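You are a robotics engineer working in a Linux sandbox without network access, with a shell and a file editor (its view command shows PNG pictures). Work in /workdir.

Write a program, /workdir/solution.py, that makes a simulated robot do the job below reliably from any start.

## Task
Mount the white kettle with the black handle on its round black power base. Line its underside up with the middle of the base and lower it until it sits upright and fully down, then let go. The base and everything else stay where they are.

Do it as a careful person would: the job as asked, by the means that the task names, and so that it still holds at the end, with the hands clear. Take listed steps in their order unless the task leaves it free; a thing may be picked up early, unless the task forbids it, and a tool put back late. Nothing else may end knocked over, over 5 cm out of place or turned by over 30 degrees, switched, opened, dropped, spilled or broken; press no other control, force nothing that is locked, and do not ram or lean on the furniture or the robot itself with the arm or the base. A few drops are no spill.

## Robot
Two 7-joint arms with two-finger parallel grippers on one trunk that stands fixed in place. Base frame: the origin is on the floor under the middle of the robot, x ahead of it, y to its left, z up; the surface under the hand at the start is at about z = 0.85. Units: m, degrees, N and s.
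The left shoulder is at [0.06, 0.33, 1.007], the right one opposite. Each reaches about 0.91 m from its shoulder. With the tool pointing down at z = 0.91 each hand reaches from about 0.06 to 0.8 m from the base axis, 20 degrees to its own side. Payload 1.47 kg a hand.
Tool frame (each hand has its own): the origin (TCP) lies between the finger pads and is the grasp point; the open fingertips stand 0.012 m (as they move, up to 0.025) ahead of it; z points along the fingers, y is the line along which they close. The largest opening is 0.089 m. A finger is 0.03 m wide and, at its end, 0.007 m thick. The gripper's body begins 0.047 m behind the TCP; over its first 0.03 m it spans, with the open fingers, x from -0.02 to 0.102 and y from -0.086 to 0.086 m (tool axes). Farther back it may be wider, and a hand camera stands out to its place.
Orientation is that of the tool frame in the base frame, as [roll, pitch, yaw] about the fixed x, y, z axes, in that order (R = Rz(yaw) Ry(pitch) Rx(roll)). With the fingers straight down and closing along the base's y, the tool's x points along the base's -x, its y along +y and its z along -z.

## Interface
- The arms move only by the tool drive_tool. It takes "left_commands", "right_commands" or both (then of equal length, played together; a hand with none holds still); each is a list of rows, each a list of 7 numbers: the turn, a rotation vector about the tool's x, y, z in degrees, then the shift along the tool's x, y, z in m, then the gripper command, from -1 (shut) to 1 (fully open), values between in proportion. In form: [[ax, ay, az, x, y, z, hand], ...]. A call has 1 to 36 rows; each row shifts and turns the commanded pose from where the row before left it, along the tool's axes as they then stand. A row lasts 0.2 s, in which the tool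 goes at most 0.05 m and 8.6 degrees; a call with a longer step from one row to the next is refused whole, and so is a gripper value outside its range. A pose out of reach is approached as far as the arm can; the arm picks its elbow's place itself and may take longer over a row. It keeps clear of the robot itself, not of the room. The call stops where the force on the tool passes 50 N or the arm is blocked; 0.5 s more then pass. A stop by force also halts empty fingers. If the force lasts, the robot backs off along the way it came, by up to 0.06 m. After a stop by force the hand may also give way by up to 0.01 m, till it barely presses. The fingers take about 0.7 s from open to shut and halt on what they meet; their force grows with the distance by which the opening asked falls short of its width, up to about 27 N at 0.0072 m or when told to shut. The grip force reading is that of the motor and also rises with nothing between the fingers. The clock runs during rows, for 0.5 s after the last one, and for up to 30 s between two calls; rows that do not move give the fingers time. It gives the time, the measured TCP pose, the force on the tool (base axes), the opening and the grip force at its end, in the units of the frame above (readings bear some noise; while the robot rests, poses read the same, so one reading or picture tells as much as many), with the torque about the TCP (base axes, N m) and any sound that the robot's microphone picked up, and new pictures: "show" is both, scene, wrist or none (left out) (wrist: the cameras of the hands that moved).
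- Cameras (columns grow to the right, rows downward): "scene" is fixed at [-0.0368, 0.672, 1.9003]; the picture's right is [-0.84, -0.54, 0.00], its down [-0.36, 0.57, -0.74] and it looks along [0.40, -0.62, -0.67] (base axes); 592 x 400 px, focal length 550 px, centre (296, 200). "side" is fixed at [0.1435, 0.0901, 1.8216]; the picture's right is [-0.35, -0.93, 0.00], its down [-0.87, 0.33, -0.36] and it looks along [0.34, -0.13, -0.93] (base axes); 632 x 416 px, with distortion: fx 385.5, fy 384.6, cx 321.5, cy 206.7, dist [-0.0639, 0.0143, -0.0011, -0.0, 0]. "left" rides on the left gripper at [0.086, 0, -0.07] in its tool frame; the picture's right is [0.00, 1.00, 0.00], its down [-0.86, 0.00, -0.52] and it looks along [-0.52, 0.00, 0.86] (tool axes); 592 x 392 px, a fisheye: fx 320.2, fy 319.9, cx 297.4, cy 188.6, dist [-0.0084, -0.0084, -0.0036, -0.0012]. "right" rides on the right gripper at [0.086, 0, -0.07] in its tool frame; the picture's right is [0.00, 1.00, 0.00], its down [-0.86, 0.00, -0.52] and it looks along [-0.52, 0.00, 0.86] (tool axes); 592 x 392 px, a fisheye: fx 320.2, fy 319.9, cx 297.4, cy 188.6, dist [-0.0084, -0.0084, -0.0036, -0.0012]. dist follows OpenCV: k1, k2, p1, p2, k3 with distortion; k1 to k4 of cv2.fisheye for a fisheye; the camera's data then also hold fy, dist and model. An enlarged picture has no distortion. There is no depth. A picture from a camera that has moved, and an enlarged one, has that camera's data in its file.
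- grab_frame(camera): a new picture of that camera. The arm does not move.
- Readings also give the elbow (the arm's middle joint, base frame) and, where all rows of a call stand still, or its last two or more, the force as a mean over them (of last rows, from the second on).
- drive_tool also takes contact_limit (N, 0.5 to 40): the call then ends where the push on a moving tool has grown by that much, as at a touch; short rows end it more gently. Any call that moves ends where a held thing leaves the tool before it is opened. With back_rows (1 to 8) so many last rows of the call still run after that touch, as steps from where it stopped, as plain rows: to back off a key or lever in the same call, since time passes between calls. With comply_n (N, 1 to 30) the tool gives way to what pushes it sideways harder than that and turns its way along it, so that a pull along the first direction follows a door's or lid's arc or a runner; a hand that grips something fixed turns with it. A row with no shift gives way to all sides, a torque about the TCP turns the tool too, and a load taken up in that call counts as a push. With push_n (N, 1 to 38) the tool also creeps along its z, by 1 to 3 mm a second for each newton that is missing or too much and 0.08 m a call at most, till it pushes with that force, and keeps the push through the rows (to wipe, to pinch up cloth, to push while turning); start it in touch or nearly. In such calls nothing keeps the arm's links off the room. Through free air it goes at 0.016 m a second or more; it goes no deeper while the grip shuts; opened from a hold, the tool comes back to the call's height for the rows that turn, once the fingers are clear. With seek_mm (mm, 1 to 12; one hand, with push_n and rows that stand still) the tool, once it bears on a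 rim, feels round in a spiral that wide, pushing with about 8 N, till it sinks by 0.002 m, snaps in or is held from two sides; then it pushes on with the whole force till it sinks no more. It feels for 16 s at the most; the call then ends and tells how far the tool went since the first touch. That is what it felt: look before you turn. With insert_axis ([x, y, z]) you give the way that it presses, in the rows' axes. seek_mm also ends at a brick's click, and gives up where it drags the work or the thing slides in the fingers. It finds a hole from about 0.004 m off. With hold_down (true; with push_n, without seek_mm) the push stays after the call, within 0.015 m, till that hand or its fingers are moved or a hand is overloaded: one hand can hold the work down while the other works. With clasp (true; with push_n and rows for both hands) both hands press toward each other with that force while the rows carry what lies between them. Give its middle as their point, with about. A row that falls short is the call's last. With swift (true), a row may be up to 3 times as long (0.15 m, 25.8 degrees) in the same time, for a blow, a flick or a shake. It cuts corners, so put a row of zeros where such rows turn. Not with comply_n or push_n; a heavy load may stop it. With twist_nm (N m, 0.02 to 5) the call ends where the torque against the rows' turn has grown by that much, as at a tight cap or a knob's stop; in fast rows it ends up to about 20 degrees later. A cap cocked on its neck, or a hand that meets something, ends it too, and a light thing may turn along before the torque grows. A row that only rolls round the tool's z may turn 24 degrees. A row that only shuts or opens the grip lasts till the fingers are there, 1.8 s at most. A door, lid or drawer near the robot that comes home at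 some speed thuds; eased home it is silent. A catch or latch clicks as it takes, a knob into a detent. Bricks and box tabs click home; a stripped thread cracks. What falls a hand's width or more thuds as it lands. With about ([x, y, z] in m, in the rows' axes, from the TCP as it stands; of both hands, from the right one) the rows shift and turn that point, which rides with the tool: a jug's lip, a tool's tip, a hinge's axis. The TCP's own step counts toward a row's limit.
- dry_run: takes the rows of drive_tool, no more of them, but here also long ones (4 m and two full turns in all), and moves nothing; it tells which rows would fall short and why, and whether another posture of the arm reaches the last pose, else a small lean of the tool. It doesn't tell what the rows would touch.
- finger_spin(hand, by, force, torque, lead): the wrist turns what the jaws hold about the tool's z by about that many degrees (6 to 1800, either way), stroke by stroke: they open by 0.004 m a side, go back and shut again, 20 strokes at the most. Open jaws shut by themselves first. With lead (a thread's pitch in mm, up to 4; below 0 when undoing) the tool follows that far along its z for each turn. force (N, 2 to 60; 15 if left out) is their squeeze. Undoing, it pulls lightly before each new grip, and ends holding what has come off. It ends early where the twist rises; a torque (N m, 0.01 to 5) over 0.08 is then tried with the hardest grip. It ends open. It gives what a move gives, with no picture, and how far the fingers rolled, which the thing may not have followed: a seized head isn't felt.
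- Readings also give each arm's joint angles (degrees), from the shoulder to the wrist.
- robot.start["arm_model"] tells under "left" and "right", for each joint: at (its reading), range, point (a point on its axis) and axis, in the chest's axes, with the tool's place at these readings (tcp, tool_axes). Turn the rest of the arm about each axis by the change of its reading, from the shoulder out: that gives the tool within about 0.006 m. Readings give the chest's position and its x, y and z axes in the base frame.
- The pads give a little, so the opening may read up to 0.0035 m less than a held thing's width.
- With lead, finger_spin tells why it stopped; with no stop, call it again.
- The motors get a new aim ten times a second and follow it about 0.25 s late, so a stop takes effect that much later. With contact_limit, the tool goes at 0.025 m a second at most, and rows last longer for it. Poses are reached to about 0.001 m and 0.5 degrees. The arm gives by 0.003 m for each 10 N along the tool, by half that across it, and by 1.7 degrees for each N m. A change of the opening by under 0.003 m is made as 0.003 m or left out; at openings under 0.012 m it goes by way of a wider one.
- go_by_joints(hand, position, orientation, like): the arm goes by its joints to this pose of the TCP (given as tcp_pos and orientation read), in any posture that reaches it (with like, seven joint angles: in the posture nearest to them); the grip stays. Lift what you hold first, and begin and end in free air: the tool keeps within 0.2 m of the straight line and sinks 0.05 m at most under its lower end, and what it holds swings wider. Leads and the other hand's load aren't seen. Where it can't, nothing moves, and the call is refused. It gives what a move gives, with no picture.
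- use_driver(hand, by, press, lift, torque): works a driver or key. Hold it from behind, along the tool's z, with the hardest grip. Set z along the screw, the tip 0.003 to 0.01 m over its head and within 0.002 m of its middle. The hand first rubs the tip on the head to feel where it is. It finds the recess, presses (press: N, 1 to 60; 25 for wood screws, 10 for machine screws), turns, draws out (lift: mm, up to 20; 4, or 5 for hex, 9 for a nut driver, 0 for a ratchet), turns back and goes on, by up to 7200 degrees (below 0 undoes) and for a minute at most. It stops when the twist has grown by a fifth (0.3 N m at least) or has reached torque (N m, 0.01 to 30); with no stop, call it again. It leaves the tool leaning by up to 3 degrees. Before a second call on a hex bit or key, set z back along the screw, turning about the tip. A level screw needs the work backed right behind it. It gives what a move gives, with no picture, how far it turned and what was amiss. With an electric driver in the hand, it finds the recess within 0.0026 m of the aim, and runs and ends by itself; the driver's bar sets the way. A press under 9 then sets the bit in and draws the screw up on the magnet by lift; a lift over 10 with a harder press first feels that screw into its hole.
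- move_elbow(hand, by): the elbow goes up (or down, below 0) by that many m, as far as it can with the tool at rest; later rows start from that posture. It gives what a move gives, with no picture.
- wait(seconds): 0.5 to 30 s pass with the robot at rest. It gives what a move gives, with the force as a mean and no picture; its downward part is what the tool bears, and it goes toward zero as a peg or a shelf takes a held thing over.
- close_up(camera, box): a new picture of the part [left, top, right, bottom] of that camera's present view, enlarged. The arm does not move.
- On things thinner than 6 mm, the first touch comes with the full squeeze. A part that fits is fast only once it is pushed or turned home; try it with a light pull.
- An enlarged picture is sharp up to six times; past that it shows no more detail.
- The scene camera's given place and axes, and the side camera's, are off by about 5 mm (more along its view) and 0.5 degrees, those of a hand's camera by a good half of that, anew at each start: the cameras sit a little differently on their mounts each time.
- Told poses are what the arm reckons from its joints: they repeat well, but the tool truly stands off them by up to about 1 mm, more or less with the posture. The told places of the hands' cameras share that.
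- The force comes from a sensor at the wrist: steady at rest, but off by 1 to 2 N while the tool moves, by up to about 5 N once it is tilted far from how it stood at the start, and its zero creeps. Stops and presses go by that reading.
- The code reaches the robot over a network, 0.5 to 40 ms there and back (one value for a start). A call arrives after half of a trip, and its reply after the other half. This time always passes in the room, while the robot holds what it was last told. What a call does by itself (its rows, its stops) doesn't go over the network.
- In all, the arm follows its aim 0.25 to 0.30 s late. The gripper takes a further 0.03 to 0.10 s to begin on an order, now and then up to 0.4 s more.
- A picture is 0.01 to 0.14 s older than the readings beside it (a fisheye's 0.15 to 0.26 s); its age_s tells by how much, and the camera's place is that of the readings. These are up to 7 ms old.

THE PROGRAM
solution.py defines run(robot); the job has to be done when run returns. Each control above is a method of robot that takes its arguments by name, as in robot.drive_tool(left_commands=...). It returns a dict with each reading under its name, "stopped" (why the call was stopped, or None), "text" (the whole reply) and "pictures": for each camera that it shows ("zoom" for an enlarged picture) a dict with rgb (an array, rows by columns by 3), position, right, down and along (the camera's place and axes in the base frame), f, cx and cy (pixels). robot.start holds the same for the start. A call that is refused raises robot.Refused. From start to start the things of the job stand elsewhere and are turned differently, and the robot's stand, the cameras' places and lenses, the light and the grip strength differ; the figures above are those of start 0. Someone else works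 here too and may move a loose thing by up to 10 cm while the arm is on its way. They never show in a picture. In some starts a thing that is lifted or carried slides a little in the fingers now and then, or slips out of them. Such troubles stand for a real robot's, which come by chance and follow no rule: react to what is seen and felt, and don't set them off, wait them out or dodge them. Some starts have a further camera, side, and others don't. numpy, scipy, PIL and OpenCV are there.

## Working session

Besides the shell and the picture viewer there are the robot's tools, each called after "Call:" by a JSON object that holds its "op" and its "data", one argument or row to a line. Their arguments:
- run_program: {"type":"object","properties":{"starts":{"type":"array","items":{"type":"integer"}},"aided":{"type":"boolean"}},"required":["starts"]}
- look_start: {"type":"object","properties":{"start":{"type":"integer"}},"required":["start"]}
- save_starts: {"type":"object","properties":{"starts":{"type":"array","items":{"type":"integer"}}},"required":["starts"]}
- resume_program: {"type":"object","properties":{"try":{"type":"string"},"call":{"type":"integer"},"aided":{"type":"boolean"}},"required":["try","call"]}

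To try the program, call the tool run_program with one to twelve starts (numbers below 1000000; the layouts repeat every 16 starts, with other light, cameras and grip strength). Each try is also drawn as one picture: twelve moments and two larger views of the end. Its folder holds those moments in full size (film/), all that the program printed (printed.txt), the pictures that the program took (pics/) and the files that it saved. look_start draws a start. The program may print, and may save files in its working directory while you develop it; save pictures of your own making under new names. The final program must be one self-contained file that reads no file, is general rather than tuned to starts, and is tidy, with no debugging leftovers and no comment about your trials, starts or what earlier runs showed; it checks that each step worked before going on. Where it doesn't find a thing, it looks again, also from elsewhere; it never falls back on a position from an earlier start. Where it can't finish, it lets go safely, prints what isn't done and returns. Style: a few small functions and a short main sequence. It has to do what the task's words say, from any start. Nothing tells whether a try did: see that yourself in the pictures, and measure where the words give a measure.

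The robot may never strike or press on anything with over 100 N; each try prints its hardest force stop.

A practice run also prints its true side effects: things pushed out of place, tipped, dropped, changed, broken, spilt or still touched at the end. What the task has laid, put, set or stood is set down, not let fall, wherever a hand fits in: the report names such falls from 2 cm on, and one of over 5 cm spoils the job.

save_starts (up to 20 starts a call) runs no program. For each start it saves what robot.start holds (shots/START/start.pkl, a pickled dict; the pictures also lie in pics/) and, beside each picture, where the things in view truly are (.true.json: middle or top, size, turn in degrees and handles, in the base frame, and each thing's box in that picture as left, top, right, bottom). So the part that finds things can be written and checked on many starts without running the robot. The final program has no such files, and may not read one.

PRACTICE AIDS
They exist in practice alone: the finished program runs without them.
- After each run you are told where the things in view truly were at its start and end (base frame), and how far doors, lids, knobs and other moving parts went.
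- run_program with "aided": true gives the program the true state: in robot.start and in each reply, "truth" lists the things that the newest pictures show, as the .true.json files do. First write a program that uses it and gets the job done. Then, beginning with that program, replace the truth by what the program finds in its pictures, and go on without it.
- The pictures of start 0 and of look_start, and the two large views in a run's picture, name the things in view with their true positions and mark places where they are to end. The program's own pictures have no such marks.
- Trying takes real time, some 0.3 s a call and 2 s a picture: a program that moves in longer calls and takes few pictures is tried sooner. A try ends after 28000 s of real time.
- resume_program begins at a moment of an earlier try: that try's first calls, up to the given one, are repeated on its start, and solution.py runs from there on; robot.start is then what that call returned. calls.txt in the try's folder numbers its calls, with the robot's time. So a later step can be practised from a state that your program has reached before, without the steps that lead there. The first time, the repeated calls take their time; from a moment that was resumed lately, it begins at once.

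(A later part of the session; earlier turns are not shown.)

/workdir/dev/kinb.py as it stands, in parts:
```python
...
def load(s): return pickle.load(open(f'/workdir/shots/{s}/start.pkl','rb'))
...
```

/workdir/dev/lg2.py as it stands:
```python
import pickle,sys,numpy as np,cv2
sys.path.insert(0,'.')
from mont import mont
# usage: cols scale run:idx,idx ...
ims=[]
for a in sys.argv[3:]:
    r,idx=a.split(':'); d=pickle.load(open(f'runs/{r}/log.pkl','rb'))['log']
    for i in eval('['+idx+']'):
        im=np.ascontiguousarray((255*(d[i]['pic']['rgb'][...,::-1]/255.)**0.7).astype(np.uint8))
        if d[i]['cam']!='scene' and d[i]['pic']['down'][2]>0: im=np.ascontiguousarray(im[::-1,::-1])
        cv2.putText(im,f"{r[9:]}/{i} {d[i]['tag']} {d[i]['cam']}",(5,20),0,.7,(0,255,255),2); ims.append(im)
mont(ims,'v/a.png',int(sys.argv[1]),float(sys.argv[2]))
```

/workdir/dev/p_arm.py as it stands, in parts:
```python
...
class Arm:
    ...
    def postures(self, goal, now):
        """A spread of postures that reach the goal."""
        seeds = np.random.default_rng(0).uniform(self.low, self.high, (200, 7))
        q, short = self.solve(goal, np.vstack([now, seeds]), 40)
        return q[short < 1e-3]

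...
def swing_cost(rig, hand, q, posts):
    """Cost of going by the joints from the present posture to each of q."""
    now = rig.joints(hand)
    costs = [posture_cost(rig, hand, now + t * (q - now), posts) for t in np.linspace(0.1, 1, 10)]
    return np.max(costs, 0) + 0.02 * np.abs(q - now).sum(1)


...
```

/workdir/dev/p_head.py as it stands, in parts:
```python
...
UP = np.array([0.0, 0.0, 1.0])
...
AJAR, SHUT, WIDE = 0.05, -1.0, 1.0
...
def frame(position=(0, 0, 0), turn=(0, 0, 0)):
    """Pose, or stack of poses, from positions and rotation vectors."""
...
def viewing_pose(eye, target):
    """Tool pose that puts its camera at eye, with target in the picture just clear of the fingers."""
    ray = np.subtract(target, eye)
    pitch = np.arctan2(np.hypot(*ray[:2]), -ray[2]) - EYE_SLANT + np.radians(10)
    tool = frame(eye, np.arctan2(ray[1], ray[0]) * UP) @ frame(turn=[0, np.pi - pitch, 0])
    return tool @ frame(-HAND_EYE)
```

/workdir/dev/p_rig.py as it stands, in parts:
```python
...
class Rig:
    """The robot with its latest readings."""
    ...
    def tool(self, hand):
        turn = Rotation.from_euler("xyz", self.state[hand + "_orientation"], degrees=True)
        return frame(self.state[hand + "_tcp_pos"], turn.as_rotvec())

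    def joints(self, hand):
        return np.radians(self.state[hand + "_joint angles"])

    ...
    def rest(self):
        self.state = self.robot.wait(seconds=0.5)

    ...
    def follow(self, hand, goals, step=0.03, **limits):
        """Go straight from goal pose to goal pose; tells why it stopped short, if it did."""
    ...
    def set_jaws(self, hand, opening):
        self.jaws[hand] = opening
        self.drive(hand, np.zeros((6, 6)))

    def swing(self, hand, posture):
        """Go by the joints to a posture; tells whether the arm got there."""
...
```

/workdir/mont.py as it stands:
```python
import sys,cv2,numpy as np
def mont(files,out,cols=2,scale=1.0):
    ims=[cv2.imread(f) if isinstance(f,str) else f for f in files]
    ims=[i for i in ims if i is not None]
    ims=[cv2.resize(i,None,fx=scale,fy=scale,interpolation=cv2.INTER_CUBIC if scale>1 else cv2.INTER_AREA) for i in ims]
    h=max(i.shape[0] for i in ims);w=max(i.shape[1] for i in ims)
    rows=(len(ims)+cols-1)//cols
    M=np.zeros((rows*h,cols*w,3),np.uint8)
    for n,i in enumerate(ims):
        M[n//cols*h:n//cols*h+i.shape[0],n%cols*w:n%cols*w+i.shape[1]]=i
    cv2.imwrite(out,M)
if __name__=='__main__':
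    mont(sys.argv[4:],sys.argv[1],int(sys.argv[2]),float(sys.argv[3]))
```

View /workdir/v/a.png

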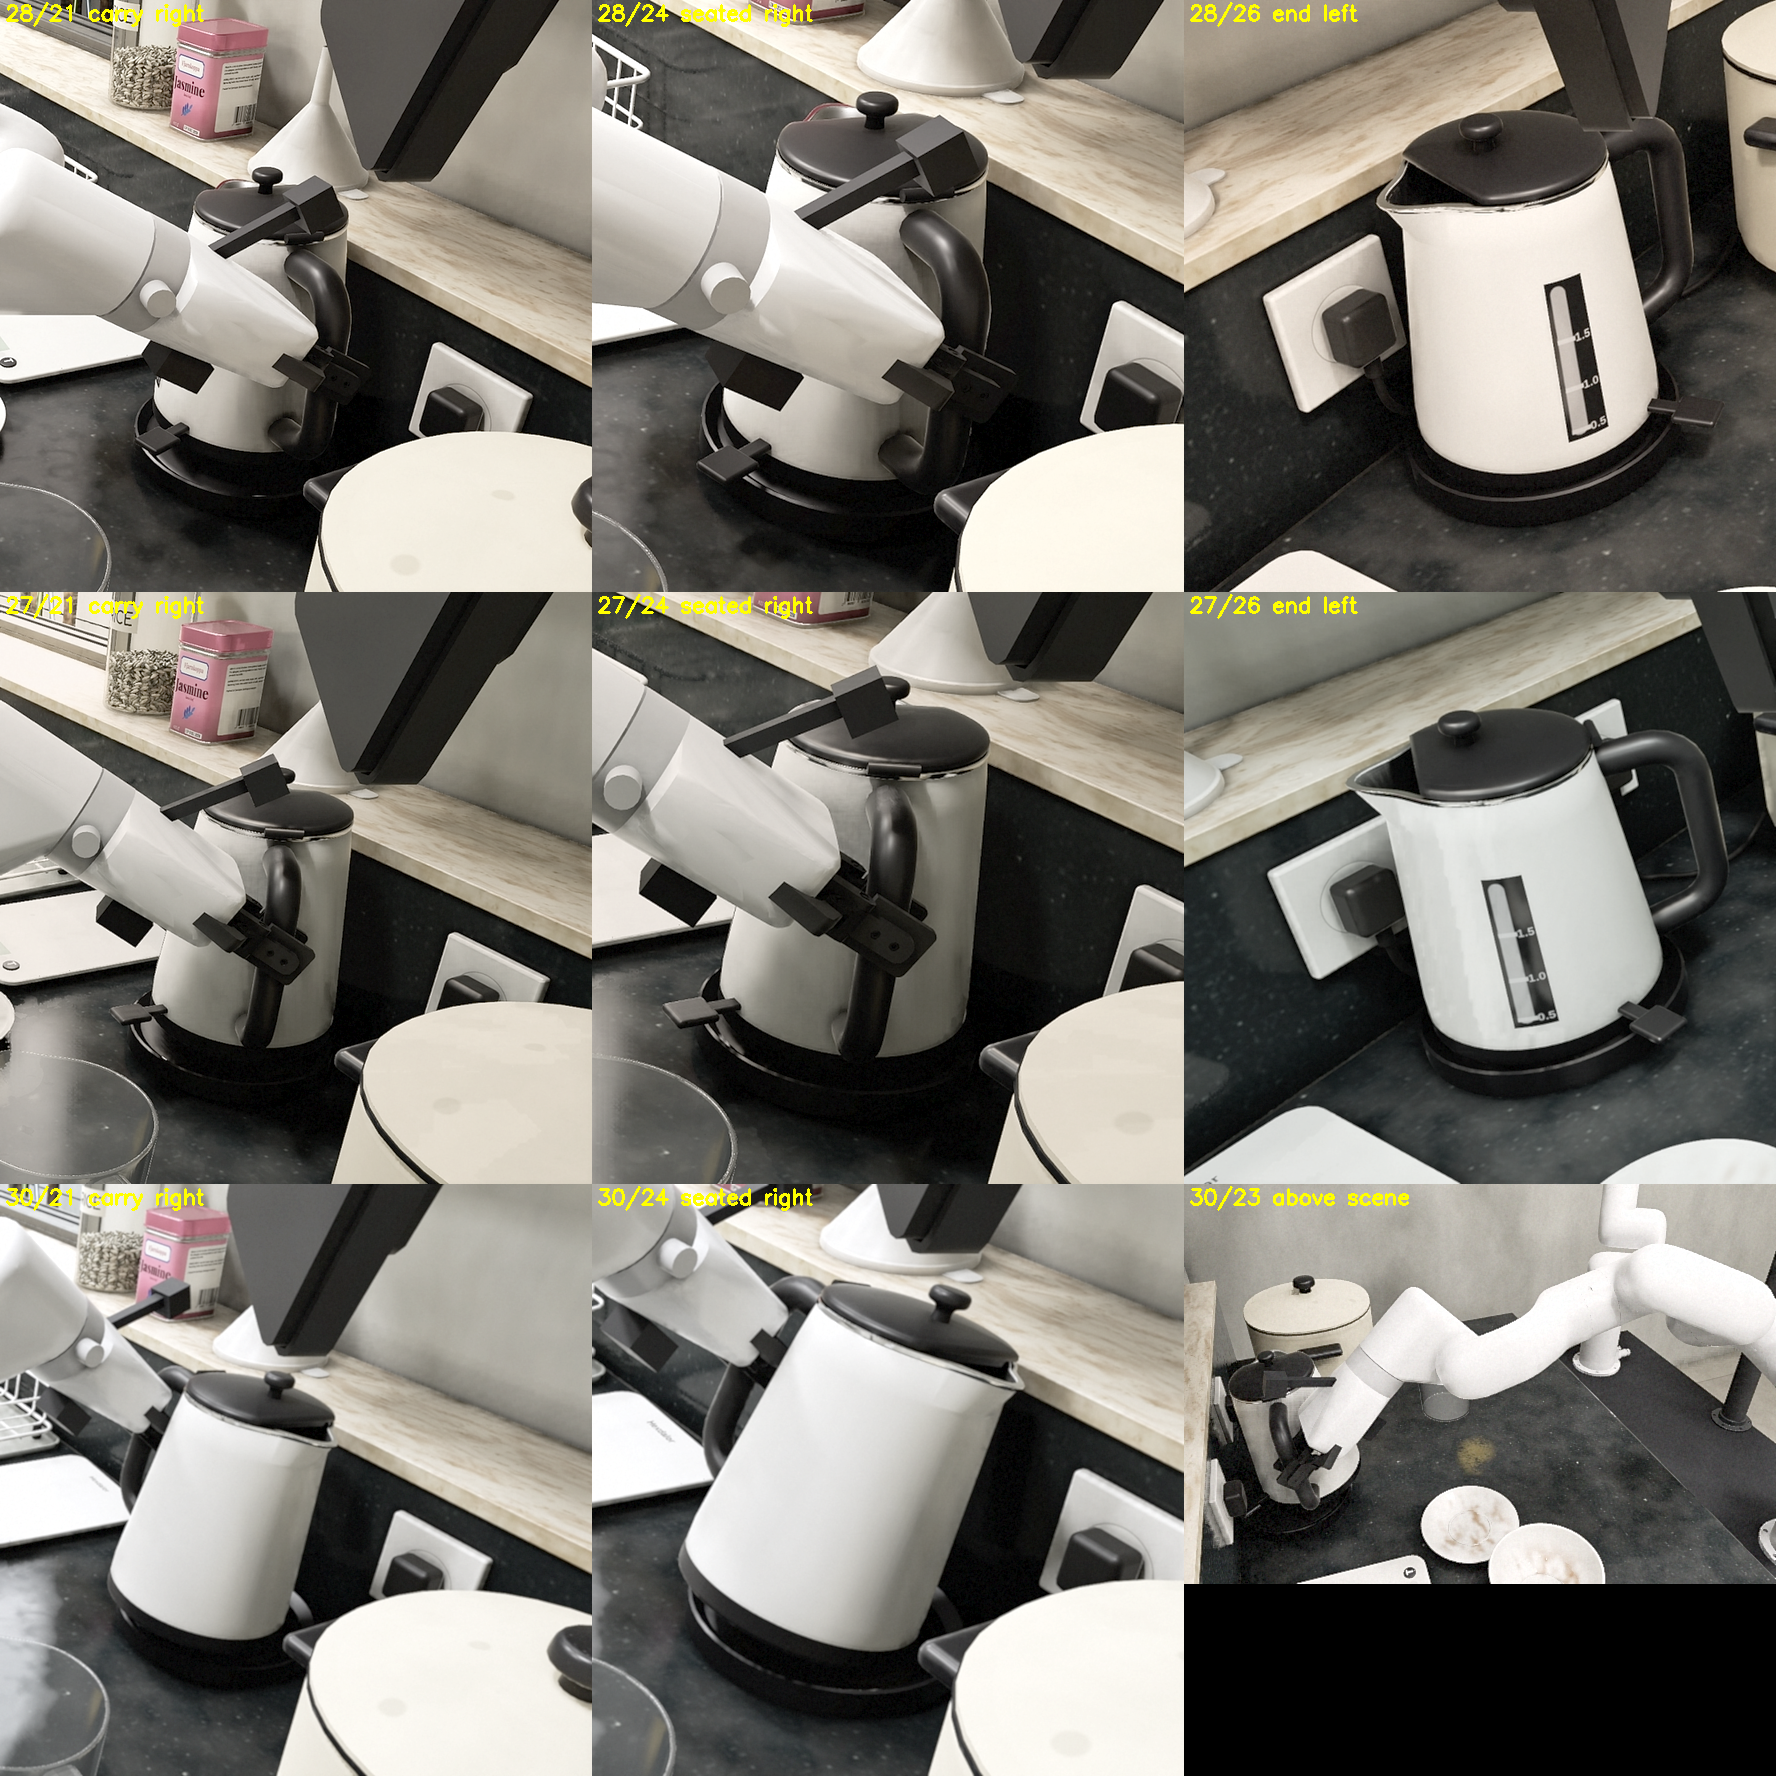

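```bash
cd /workdir; python3 dev/lg2.py 4 0.75 009_start16:2 009_start19:2 009_start20:2 009_start22:2 009_start24:2 009_start25:2 009_start26:2 009_start27:2,6,8 009_start28:2,6,8 009_start30:2,6,8;  python3 - <<'EOF'
import pickle,numpy as np
for s in (16,17,18,19,20,22,24,25,26,27,28,30):
    d=pickle.load(open(f'/workdir/runs/009_start{s}/log.pkl','rb'))['log']; k=d[9]['known']; b=k['kettle base']; c=k.get('kettle base cord')
    print(s,np.round(np.array(b.get('top') or b['centre'])-k['saucer']['centre']+[.615,.167,.86],3),b['yaw'],c)
EOF
```

```text
16 [0.808 0.099 0.867] -166.0 None
17 [0.74  0.028 0.867] -90.0 None
18 [0.74  0.028 0.867] -90.0 None
19 [0.815 0.026 0.869] -126.0 None
20 [0.833 0.009 0.867] 48.0 None
22 [ 0.742 -0.036  0.867] -19.0 None
24 [ 0.823 -0.002  0.867] -110.0 None
25 [0.846 0.089 0.867] 179.0 None
26 [0.82  0.061 0.868] -151.0 None
27 [0.85  0.031 0.867] -164.0 None
28 [0.86  0.02  0.867] -154.0 None
30 [ 0.859 -0.003  0.867] -158.0 None
```

View /workdir/v/a.png

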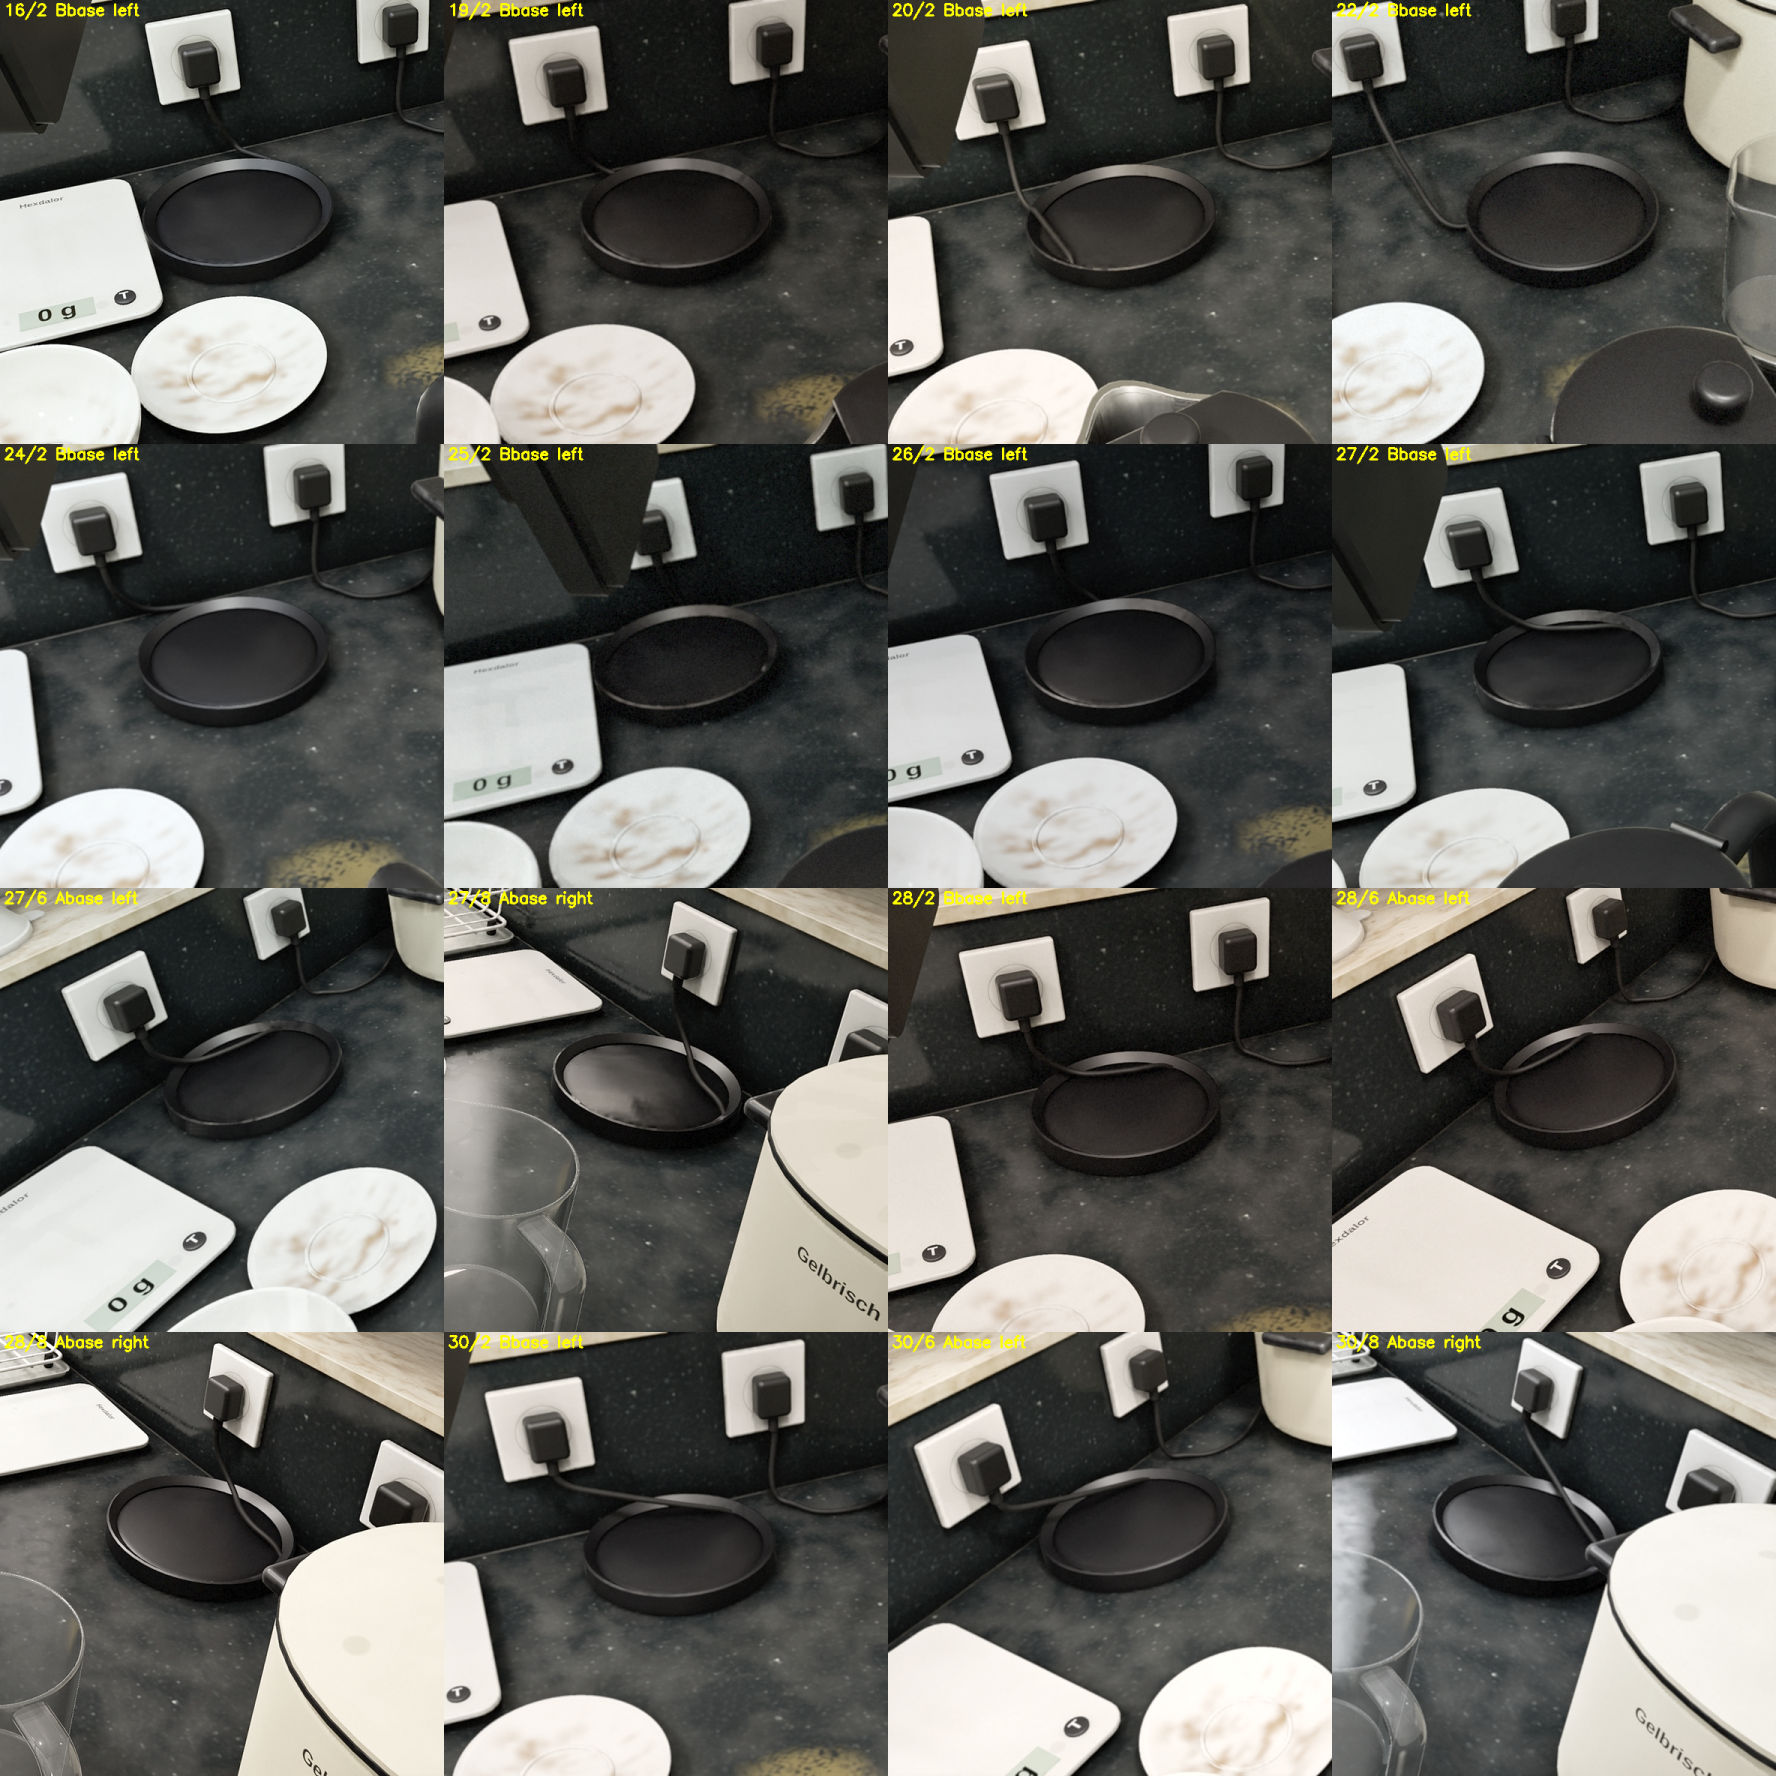

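```bash
cd /workdir; python3 - <<'EOF'
import pickle,numpy as np
for s in (27,28,25,20,22,24):
    d=pickle.load(open(f'/workdir/runs/009_start{s}/log.pkl','rb'))['log']; print('##',s)
    for i,e in enumerate(d):
        if i<16 or i in(17,22,23,25): continue
        t={x['name']:x for x in e['truth']}; k=t.get('kettle'); st=e['state']; h='right' if s==22 else 'left'
        print(i,e['tag'],k and (k['centre'],k['yaw'],k['tilt'],k['foot_top_z'][0]),'lid',t.get('kettle lid',{}).get('centre'),'cord',t.get('kettle base cord',{}).get('centre'),'tcpz',st[h+'_tcp_pos'][2],'F',st[h+'_force'],st[h+'_grasp_force'])
print([t for e in d for t in e['truth'] if 'cord' in t['name']][:1])
EOF
```

```text
## 27
16 shut ([0.41, 0.132, 0.948], -54.0, 0, 0.85) lid [0.394, 0.155, 1.049] cord None tcpz 0.9775 F [0.1, -0.7, 4.0] 27.9
18 lifted ([0.41, 0.13, 0.983], -54.0, 2, 0.881) lid [0.395, 0.156, 1.083] cord None tcpz 1.0213 F [0.0, -0.4, -5.1] 28.7
19 carry ([0.579, 0.13, 0.983], -90.0, 1, 0.883) lid [0.58, 0.159, 1.083] cord [0.957, 0.078, 0.882] tcpz 1.0208 F [-1.4, 1.0, -7.1] 27.7
20 carry ([0.745, 0.101, 0.984], -111.0, 1, 0.885) lid [0.756, 0.129, 1.085] cord [0.957, 0.078, 0.882] tcpz 1.0226 F [-2.5, 1.6, -8.4] 27.8
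21 carry ([0.886, 0.054, 0.983], -127.0, 1, 0.883) lid [0.904, 0.077, 1.083] cord [0.957, 0.078, 0.882] tcpz 1.0214 F [-3.0, 1.9, -9.4] 27.7
24 seated ([0.883, 0.058, 0.971], -126.0, 1, 0.871) lid [0.898, 0.081, 1.072] cord [0.958, 0.078, 0.881] tcpz 1.0075 F [-5.0, 0.2, -4.5] 27.6
26 end ([0.878, 0.058, 0.967], -126.0, 3, 0.863) lid None cord None tcpz 1.3403 F [-1.9, 1.2, -1.2] 0.0
27 end ([0.878, 0.058, 0.967], -126.0, 3, 0.863) lid None cord None tcpz 1.3403 F [-1.9, 1.2, -1.2] 0.0
## 28
16 shut ([0.319, 0.113, 0.948], -83.0, 0, 0.85) lid [0.316, 0.141, 1.049] cord None tcpz 0.9763 F [0.0, 2.0, 0.7] 24.0
18 lifted ([0.319, 0.113, 0.991], -83.0, 1, 0.891) lid [0.317, 0.142, 1.091] cord None tcpz 1.0206 F [-0.2, -0.4, -9.0] 23.8
19 carry ([0.493, 0.085, 0.991], -94.0, 1, 0.891) lid [0.494, 0.114, 1.092] cord [0.867, 0.026, 0.882] tcpz 1.021 F [-0.5, -0.7, -8.8] 23.8
20 carry ([0.663, 0.042, 0.992], -101.0, 1, 0.891) lid [0.668, 0.071, 1.092] cord [0.867, 0.026, 0.882] tcpz 1.0221 F [0.0, -0.5, -8.7] 23.9
21 carry ([0.803, -0.008, 0.99], -106.0, 1, 0.888) lid [0.811, 0.021, 1.09] cord [0.867, 0.026, 0.882] tcpz 1.0199 F [-0.1, -0.7, -8.9] 23.5
24 seated ([0.801, -0.008, 0.97], -106.0, 1, 0.87) lid [0.807, 0.019, 1.071] cord [0.868, 0.027, 0.881] tcpz 0.9984 F [-2.3, -2.6, -3.9] 23.6
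26 end ([0.798, -0.009, 0.967], -105.0, 3, 0.864) lid None cord None tcpz 1.3402 F [0.3, 0.2, 0.2] 0.1
27 end ([0.798, -0.009, 0.967], -105.0, 3, 0.864) lid None cord None tcpz 1.3402 F [0.3, 0.2, 0.2] 0.1
## 25
16 shut ([0.339, 0.161, 0.948], 77.0, 0, 0.85) lid [0.332, 0.134, 1.049] cord None tcpz 0.9777 F [-1.2, -2.0, 0.2] 28.0
18 lifted ([0.339, 0.162, 0.991], 77.0, 0, 0.892) lid [0.333, 0.134, 1.092] cord None tcpz 1.0216 F [-0.2, 0.2, -8.9] 28.1
19 carry ([0.541, 0.15, 0.991], -9.0, 1, 0.891) lid [0.512, 0.156, 1.091] cord [0.91, 0.098, 0.874] tcpz 1.0223 F [0.1, 0.1, -8.5] 27.5
20 carry ([0.706, 0.132, 0.99], -58.0, 0, 0.891) lid [0.691, 0.157, 1.091] cord [0.91, 0.098, 0.874] tcpz 1.021 F [0.3, -0.1, -8.5] 27.8
21 carry ([0.842, 0.112, 0.99], -94.0, 1, 0.891) lid [0.846, 0.141, 1.091] cord [0.91, 0.098, 0.874] tcpz 1.0217 F [0.2, -0.2, -8.7] 27.5
24 seated ([0.844, 0.11, 0.964], -94.0, 0, 0.866) lid [0.847, 0.137, 1.065] cord [0.91, 0.098, 0.874] tcpz 0.9941 F [0.2, -0.1, -4.9] 28.0
26 end ([0.845, 0.112, 0.964], -92.0, 0, 0.866) lid None cord None tcpz 1.3408 F [0.2, -0.2, 0.1] 0.1
27 end ([0.845, 0.112, 0.964], -92.0, 0, 0.866) lid None cord None tcpz 1.3408 F [0.2, -0.2, 0.1] 0.1
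## 20
16 shut ([0.321, 0.141, 0.948], -171.0, 0, 0.85) lid [0.349, 0.144, 1.049] cord None tcpz 0.9777 F [0.9, 1.2, 0.6] 28.5
18 lifted ([0.318, 0.139, 0.976], -171.0, 2, 0.873) lid [0.349, 0.146, 1.076] cord None tcpz 1.0216 F [0.0, 1.1, -8.4] 27.8
19 carry ([0.489, 0.118, 0.979], 154.0, 2, 0.877) lid [0.516, 0.107, 1.079] cord None tcpz 1.0227 F [0.4, 1.6, -8.4] 28.3
20 carry ([0.667, 0.099, 0.975], 124.0, 5, 0.871) lid [0.689, 0.08, 1.076] cord [0.859, 0.134, 0.883] tcpz 1.022 F [-0.1, 1.8, -6.8] 27.8
21 carry ([0.807, 0.084, 0.978], 96.0, 15, 0.86) lid [0.835, 0.062, 1.077] cord [0.861, 0.136, 0.883] tcpz 1.0205 F [-0.6, 2.2, -2.8] 28.1
24 seated ([0.819, 0.084, 0.978], 92.0, 16, 0.855) lid [0.847, 0.063, 1.077] cord [0.858, 0.135, 0.884] tcpz 1.0172 F [-2.1, 1.0, -3.5] 28.2
26 end ([0.824, 0.085, 0.967], 88.0, 3, 0.862) lid None cord None tcpz 1.3407 F [0.2, -0.5, -0.2] 0.1
27 end ([0.824, 0.085, 0.967], 88.0, 3, 0.862) lid None cord None tcpz 1.3407 F [0.2, -0.5, -0.2] 0.1
## 22
16 shut ([0.317, 0.103, 0.948], 83.0, 0, 0.85) lid [0.313, 0.076, 1.049] cord None tcpz 0.9779 F [-0.5, -2.4, 0.7] 22.4
18 lifted ([0.317, 0.11, 0.97], 84.0, 8, 0.855) lid [0.32, 0.07, 1.067] cord None tcpz 1.0212 F [-0.1, 0.1, -8.7] 21.7
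19 carry ([0.463, 0.093, 0.975], 88.0, 5, 0.866) lid [0.468, 0.06, 1.074] cord [0.798, 0.078, 0.886] tcpz 1.0219 F [0.0, 0.4, -8.9] 22.2
20 carry ([0.569, 0.056, 0.977], 78.0, 13, 0.86) lid [0.584, 0.02, 1.075] cord [0.798, 0.078, 0.885] tcpz 1.0225 F [-1.4, 1.0, -7.6] 21.9
21 carry ([0.634, 0.018, 0.991], 68.0, 49, 0.851) lid [0.69, -0.047, 1.052] cord [0.8, 0.078, 0.884] tcpz 1.0304 F [-5.0, 3.4, 4.0] 22.1
24 seated ([0.735, -0.029, 0.973], 95.0, 76, 0.84) lid [0.835, -0.056, 0.988] cord [0.803, 0.067, 0.884] tcpz 1.0101 F [-0.6, -0.9, -5.5] 21.5
26 end ([0.774, -0.008, 0.946], 84.0, 101, 0.835) lid None cord None tcpz 1.3398 F [0.3, 0.3, -0.2] 0.2
27 end ([0.774, -0.008, 0.946], 84.0, 101, 0.835) lid None cord None tcpz 1.3398 F [0.3, 0.3, -0.2] 0.2
## 24
16 shut ([0.271, 0.08, 0.948], 5.0, 0, 0.85) lid [0.243, 0.078, 1.049] cord None tcpz 0.9778 F [-2.3, -0.4, -0.6] 27.7
18 lifted ([0.273, 0.08, 0.98], 7.0, 3, 0.878) lid [0.245, 0.073, 1.081] cord None tcpz 1.0219 F [-0.2, -0.2, -9.6] 27.9
19 carry ([0.458, 0.135, 0.98], 23.0, 2, 0.878) lid [0.433, 0.12, 1.08] cord [0.883, 0.086, 0.873] tcpz 1.021 F [-0.3, -0.4, -9.7] 27.7
20 carry ([0.644, 0.122, 0.978], 34.0, 3, 0.874) lid [0.624, 0.101, 1.078] cord [0.883, 0.086, 0.873] tcpz 1.022 F [-0.1, -0.3, -9.6] 28.1
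21 carry ([0.796, 0.053, 0.977], 51.0, 12, 0.865) lid [0.794, 0.018, 1.076] cord [0.883, 0.086, 0.873] tcpz 1.0211 F [-18.7, -1.1, -6.4] 27.7
24 seated ([0.796, 0.072, 0.977], 51.0, 11, 0.864) lid [0.792, 0.037, 1.075] cord [0.883, 0.086, 0.873] tcpz 1.0223 F [-8.9, -0.5, -6.0] 27.4
26 end ([0.815, 0.213, 0.951], 31.0, 46, 0.786) lid None cord None tcpz 1.3407 F [0.0, -0.2, -0.3] 0.2
27 end ([0.815, 0.213, 0.951], 31.0, 46, 0.786) lid None cord None tcpz 1.3407 F [0.0, -0.2, -0.3] 0.2
[{'name': 'kettle base cord', 'centre': [0.883, 0.086, 0.873], 'corners': [[0.877, 0.14, 0.935], [0.876, 0.139, 0.928], [0.852, 0.02, 0.858], [0.879, 0.024, 0.853]], 'top_z': 0.935}]
```

```bash
cd /workdir; tail -n 22 runs/009_start28/calls.txt | tr '\n' ';'; cat > dev/e8.py <<'EOF'


LOCAL={'kettle':[.0285,0,.098]}
def run(robot):
    np.set_printoptions(suppress=True,linewidth=200,precision=4)
    rig=Rig.__new__(Rig); rig.robot=robot; rig.state=robot.start; rig.jaws={'left':SHUT,'right':WIDE}; h='left'
    def see(tag):
        rig.rest(); T={t['name']:t for t in robot.close_up(camera='right',box=[140,100,260,220])['truth']}; k=T['kettle']; b=T.get('kettle base',{})
        print(tag,k['centre'],k['yaw'],k['tilt'],k['foot_top_z'][0],'lid',T.get('kettle lid',{}).get('centre'),'cord',T.get('kettle base cord',{}).get('centre'),'base',b.get('top'),b.get('yaw'),'F',rig.state['left_force'],'z',rig.state['left_tcp_pos'][2]); return T
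    T=see('start'); k=T['kettle']; y=np.radians(k['yaw']); c=np.array(k['centre'])
    K=frame([c[0]-.0285*np.cos(y),c[1]-.0285*np.sin(y),c[2]-.098],y*UP); grip=np.linalg.inv(K)@rig.tool(h)
    B=np.array([*T['kettle base']['top'][:2],.866]); way=np.array([1.,0,0])
    def pose(d,up):
        tilt=np.radians(5)*np.sqrt(d/.03); edge=B+(0.075-d)*way
        return frame(edge+up*UP,tilt*np.cross(UP,way))@frame(-0.075*way,y*UP)@grip
    rig.follow(h,[pose(.03,.02)]); see('tilted')
    st=rig.follow(h,[pose(.03,-.01)],step=.002,contact_limit=4); see('touch')
    up=(rig.tool(h)-pose(.03,0))[2,3]; print(up)
    for d in (.02,.012,.006,.002,0):
        st=rig.follow(h,[pose(d,up)],step=.002); see(d)
    rig.follow(h,[pose(0,-.01)],step=.002,contact_limit=6); see('down')
    rig.set_jaws(h,AJAR); see('open')
EOF
cat dev/p_head.py dev/p_arm.py dev/p_rig.py dev/e8.py > solution.py
```

```text
39 51.5 s drive_tool;40 52.6 s wait;41 52.6 s close_up;42 55.3 s drive_tool;43 56.4 s wait;44 56.4 s close_up;45 58.3 s drive_tool;46 59.4 s wait;47 59.4 s close_up;48 59.4 s grab_frame;49 59.5 s grab_frame;50 61.0 s drive_tool;51 64.9 s drive_tool;52 65.9 s wait;53 65.9 s close_up;54 68.9 s drive_tool;55 71.8 s drive_tool;56 75.3 s go_by_joints;57 76.3 s wait;58 76.4 s grab_frame;59 76.4 s close_up;60 76.5 s close_up;
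```

Call:
{"op": "resume_program", "data": {
  "try": "009_start28",
  "call": 47,
  "aided": true
}}

```text
start 28: the program crashed; ended at 60 s after 2 calls; force stops 0; side effects: kettle is still touched; picture: runs/010_start28/film.png
truly, at the start (base frame, m): kettle middle [0.319, 0.116, 0.948], turned -83.0 degrees; kettle base top [0.81, 0.02, 0.867], turned -154.0 degrees; kettle lid middle [0.316, 0.144, 1.049], turned to -0.0 degrees (shut 0.0, open 82.0); electric pot lid middle [0.723, -0.33, 1.065], turned -90.0 degrees; electric pot heat dial middle [0.593, -0.33, 0.902], turned to 210.0 degrees (shut 210.0, open 0.0); electric pot middle [0.723, -0.33, 0.945], turned -90.0 degrees; measuring jug middle [0.498, -0.165, 0.922], turned -90.0 degrees; kettle switch middle [0.226, 0.081, 0.872], turned to 0.0 degrees (shut 0.0, open 14.0); rice bowl middle [0.515, 0.315, 0.884], turned -90.0 degrees; saucer middle [0.565, 0.167, 0.86], turned -90.0 degrees; electric pot plug middle [0.888, -0.13, 0.965], turned -90.0 degrees; electric pot cord middle [0.847, -0.167, 0.872]; kitchen scale tare button middle [0.675, 0.221, 0.869], slid to -0.0 (shut 0.0, open 0.002)
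truly, at the end (base frame, m): kettle middle [0.803, -0.008, 0.989], turned -106.0 degrees; kettle base top [0.81, 0.02, 0.867], turned -154.0 degrees; electric pot plug middle [0.888, -0.13, 0.965], turned -90.0 degrees; kettle lid middle [0.811, 0.021, 1.09], turned to -0.0 degrees (shut 0.0, open 82.0); kettle switch middle [0.704, -0.005, 0.913], turned to 0.0 degrees (shut 0.0, open 14.0); electric pot cord middle [0.847, -0.167, 0.872]; kettle base middle [0.81, 0.02, 0.861], turned -154.0 degrees; kettle base cord middle [0.867, 0.026, 0.882]; kettle base plug middle [0.888, 0.09, 0.965], turned -90.0 degrees; electric pot lid middle [0.723, -0.33, 1.065], turned -90.0 degrees; electric pot middle [0.723, -0.33, 0.945], turned -90.0 degrees; measuring jug middle [0.498, -0.165, 0.922], turned -90.0 degrees; electric pot heat dial middle [0.593, -0.33, 0.902], turned to 210.0 degrees (shut 210.0, open 0.0); funnel middle [0.975, 0.15, 1.112], turned -90.0 degrees; kitchen scale tare button middle [0.675, 0.221, 0.869], slid to -0.0 (shut 0.0, open 0.002); saucer middle [0.565, 0.167, 0.86], turned -90.0 degrees
truly, parts that move: kettle lid turns from 0 (shut) to 82 (open) degrees: -0 at the start, -0 to -0 on the way, -0 at the end; electric pot heat dial turns from 210 (shut) to 0 (open) degrees: 210 at the start, 210 to 210 on the way, 210 at the end; kettle switch turns from 0 (shut) to 14 (open) degrees: 0 at the start, 0 to 0 on the way, 0 at the end; kitchen scale tare button slides from 0 (shut) to 2 (open) mm: -0 at the start, -0 to -0 on the way, -0 at the end
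start [0.803, -0.008, 0.989] -106.0 1 0.888 lid [0.811, 0.021, 1.09] cord [0.867, 0.026, 0.882] base None -154.0 F [-0.3, -0.6, -8.8] z 1.0197
Traceback (most recent call last):
  File "solution.py", line 306, in run
    B=np.array([*T['kettle base']['top'][:2],.866]); way=np.array([1.,0,0])
                 ~~~~~~~~~~~~~~~~^^^^^^^
KeyError: 'top'
```

```bash
cd /workdir; sed -i "s/B=np.array(\[\*T\['kettle base'\]\['top'\]\[:2\],.866\])/b=T['kettle base']; B=np.array([*(b.get('top') or b['centre'])[:2],.866])/; s/'base',b.get('top'),/'base',b.get('top') or b.get('centre'),/" dev/e8.py; cat dev/p_head.py dev/p_arm.py dev/p_rig.py dev/e8.py > solution.py
```

```text
(no output)
```

Call:
{"op": "resume_program", "data": {
  "try": "009_start28",
  "call": 47,
  "aided": true
}}

```text
start 28: the program ran to its end; ended at 86 s after 29 calls; force stops 0; side effects: kettle is still touched; picture: runs/011_start28/film.png
truly, at the start (base frame, m): kettle middle [0.319, 0.116, 0.948], turned -83.0 degrees; kettle base top [0.81, 0.02, 0.867], turned -154.0 degrees; kettle lid middle [0.316, 0.144, 1.049], turned to -0.0 degrees (shut 0.0, open 82.0); electric pot lid middle [0.723, -0.33, 1.065], turned -90.0 degrees; electric pot heat dial middle [0.593, -0.33, 0.902], turned to 210.0 degrees (shut 210.0, open 0.0); electric pot middle [0.723, -0.33, 0.945], turned -90.0 degrees; measuring jug middle [0.498, -0.165, 0.922], turned -90.0 degrees; kettle switch middle [0.226, 0.081, 0.872], turned to 0.0 degrees (shut 0.0, open 14.0); rice bowl middle [0.515, 0.315, 0.884], turned -90.0 degrees; saucer middle [0.565, 0.167, 0.86], turned -90.0 degrees; electric pot plug middle [0.888, -0.13, 0.965], turned -90.0 degrees; electric pot cord middle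 [0.847, -0.167, 0.872]; kitchen scale tare button middle [0.675, 0.221, 0.869], slid to -0.0 (shut 0.0, open 0.002)
truly, at the end (base frame, m): kettle middle [0.797, -0.007, 0.967], turned -104.0 degrees; electric pot plug middle [0.888, -0.13, 0.965], turned -90.0 degrees; kettle lid middle [0.8, 0.021, 1.068], turned to -0.0 degrees (shut 0.0, open 82.0); kettle switch middle [0.701, -0.008, 0.887], turned to 0.0 degrees (shut 0.0, open 14.0); electric pot cord middle [0.847, -0.167, 0.872]; kettle base middle [0.81, 0.02, 0.861], turned -154.0 degrees; kettle base cord middle [0.868, 0.027, 0.88]; kettle base plug middle [0.888, 0.09, 0.965], turned -90.0 degrees; electric pot lid middle [0.723, -0.33, 1.065], turned -90.0 degrees; electric pot middle [0.723, -0.33, 0.945], turned -90.0 degrees; measuring jug middle [0.498, -0.165, 0.922], turned -90.0 degrees; electric pot heat dial middle [0.593, -0.33, 0.902], turned to 210.0 degrees (shut 210.0, open 0.0); funnel middle [0.975, 0.15, 1.112], turned -90.0 degrees; kitchen scale tare button middle [0.675, 0.221, 0.869], slid to -0.0 (shut 0.0, open 0.002); saucer middle [0.565, 0.167, 0.86], turned -90.0 degrees; kitchen scale middle [0.765, 0.27, 0.859], turned -94.0 degrees
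truly, parts that move: kettle lid turns from 0 (shut) to 82 (open) degrees: -0 at the start, -0 to -0 on the way, -0 at the end; electric pot heat dial turns from 210 (shut) to 0 (open) degrees: 210 at the start, 210 to 210 on the way, 210 at the end; kettle switch turns from 0 (shut) to 14 (open) degrees: 0 at the start, 0 to 0 on the way, 0 at the end; kitchen scale tare button slides from 0 (shut) to 2 (open) mm: -0 at the start, -0 to -0 on the way, -0 at the end
start [0.803, -0.008, 0.989] -106.0 1 0.888 lid [0.811, 0.021, 1.09] cord [0.867, 0.026, 0.882] base [0.81, 0.02, 0.861] -154.0 F [-0.3, -0.6, -8.8] z 1.0199
tilted [0.785, -0.009, 0.991] -108.0 4 0.885 lid [0.8, 0.02, 1.091] cord [0.867, 0.026, 0.882] base [0.81, 0.02, 0.861] -154.0 F [0.0, -0.4, -8.6] z 1.0244
touch [0.786, -0.009, 0.974] -108.0 3 0.87 lid [0.8, 0.019, 1.074] cord [0.868, 0.027, 0.881] base [0.81, 0.02, 0.861] -154.0 F [-0.9, -1.0, -5.5] z 1.0063
0.002071915289475257
0.02 [0.794, -0.008, 0.973] -108.0 2 0.87 lid [0.807, 0.02, 1.073] cord [0.868, 0.027, 0.881] base [0.81, 0.02, 0.861] -154.0 F [-1.9, -2.2, -3.0] z 1.0038
0.012 [0.799, -0.006, 0.973] -108.0 2 0.87 lid [0.811, 0.021, 1.073] cord [0.868, 0.027, 0.881] base [0.81, 0.02, 0.861] -154.0 F [-3.2, -1.5, -2.8] z 1.0034
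0.006 [0.801, -0.008, 0.972] -106.0 1 0.871 lid [0.811, 0.02, 1.072] cord [0.868, 0.027, 0.881] base [0.81, 0.02, 0.861] -154.0 F [-3.1, -1.5, -2.9] z 1.0021
0.002 [0.801, -0.008, 0.971] -106.0 1 0.871 lid [0.811, 0.02, 1.072] cord [0.868, 0.027, 0.881] base [0.81, 0.02, 0.861] -154.0 F [-3.5, -2.7, -1.2] z 1.0012
0 [0.8, -0.008, 0.969] -105.0 1 0.87 lid [0.807, 0.02, 1.07] cord [0.868, 0.027, 0.88] base [0.81, 0.02, 0.861] -154.0 F [-4.5, -3.6, -0.2] z 0.9984
down [0.799, -0.009, 0.969] -104.0 2 0.868 lid [0.804, 0.018, 1.07] cord [0.868, 0.027, 0.881] base [0.81, 0.02, 0.861] -154.0 F [-2.1, -2.0, -3.7] z 0.9966
open [0.797, -0.007, 0.967] -104.0 3 0.865 lid [0.8, 0.021, 1.068] cord [0.868, 0.027, 0.88] base [0.81, 0.02, 0.861] -154.0 F [-1.1, -1.1, 1.1] z 0.9968
```

```bash
cd /workdir; cat > dev/e9.py <<'EOF'


import pickle
def run(robot):
    np.set_printoptions(suppress=True,linewidth=200,precision=4)
    rig=Rig(robot); h='left'; T={t['name']:t for t in robot.start['truth']}; b=T['kettle base']; B=np.array([*(b.get('top') or b['centre'])[:2],.87]); out=[]
    rig.follow('left',[frame((1.22-rig.tool(h)[2,3])*UP)@rig.tool(h)]); rig.follow('right',[frame([-.05,-.2,.15])@rig.tool('right')])
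    for eye in ([-.2,.0,.3],[-.16,.16,.2],[-.2,-.1,.16]):
        q=rig.arms[h].postures(viewing_pose(B+eye,B+[.04,0,0]),rig.joints(h)); c=swing_cost(rig,h,q,[(.3,.1,.1,1.08)])
        print(c.min(),rig.swing(h,q[c.argmin()])); rig.rest()
        r=robot.close_up(camera=h,box=[197,45,397,245]); out.append(r['pictures']['zoom'])
    print([t for t in r['truth'] if 'base' in t['name']]); pickle.dump(out,open('out.pkl','wb'))
EOF
cat dev/p_head.py dev/p_arm.py dev/p_rig.py dev/e9.py > solution.py
```

```text
(no output)
```

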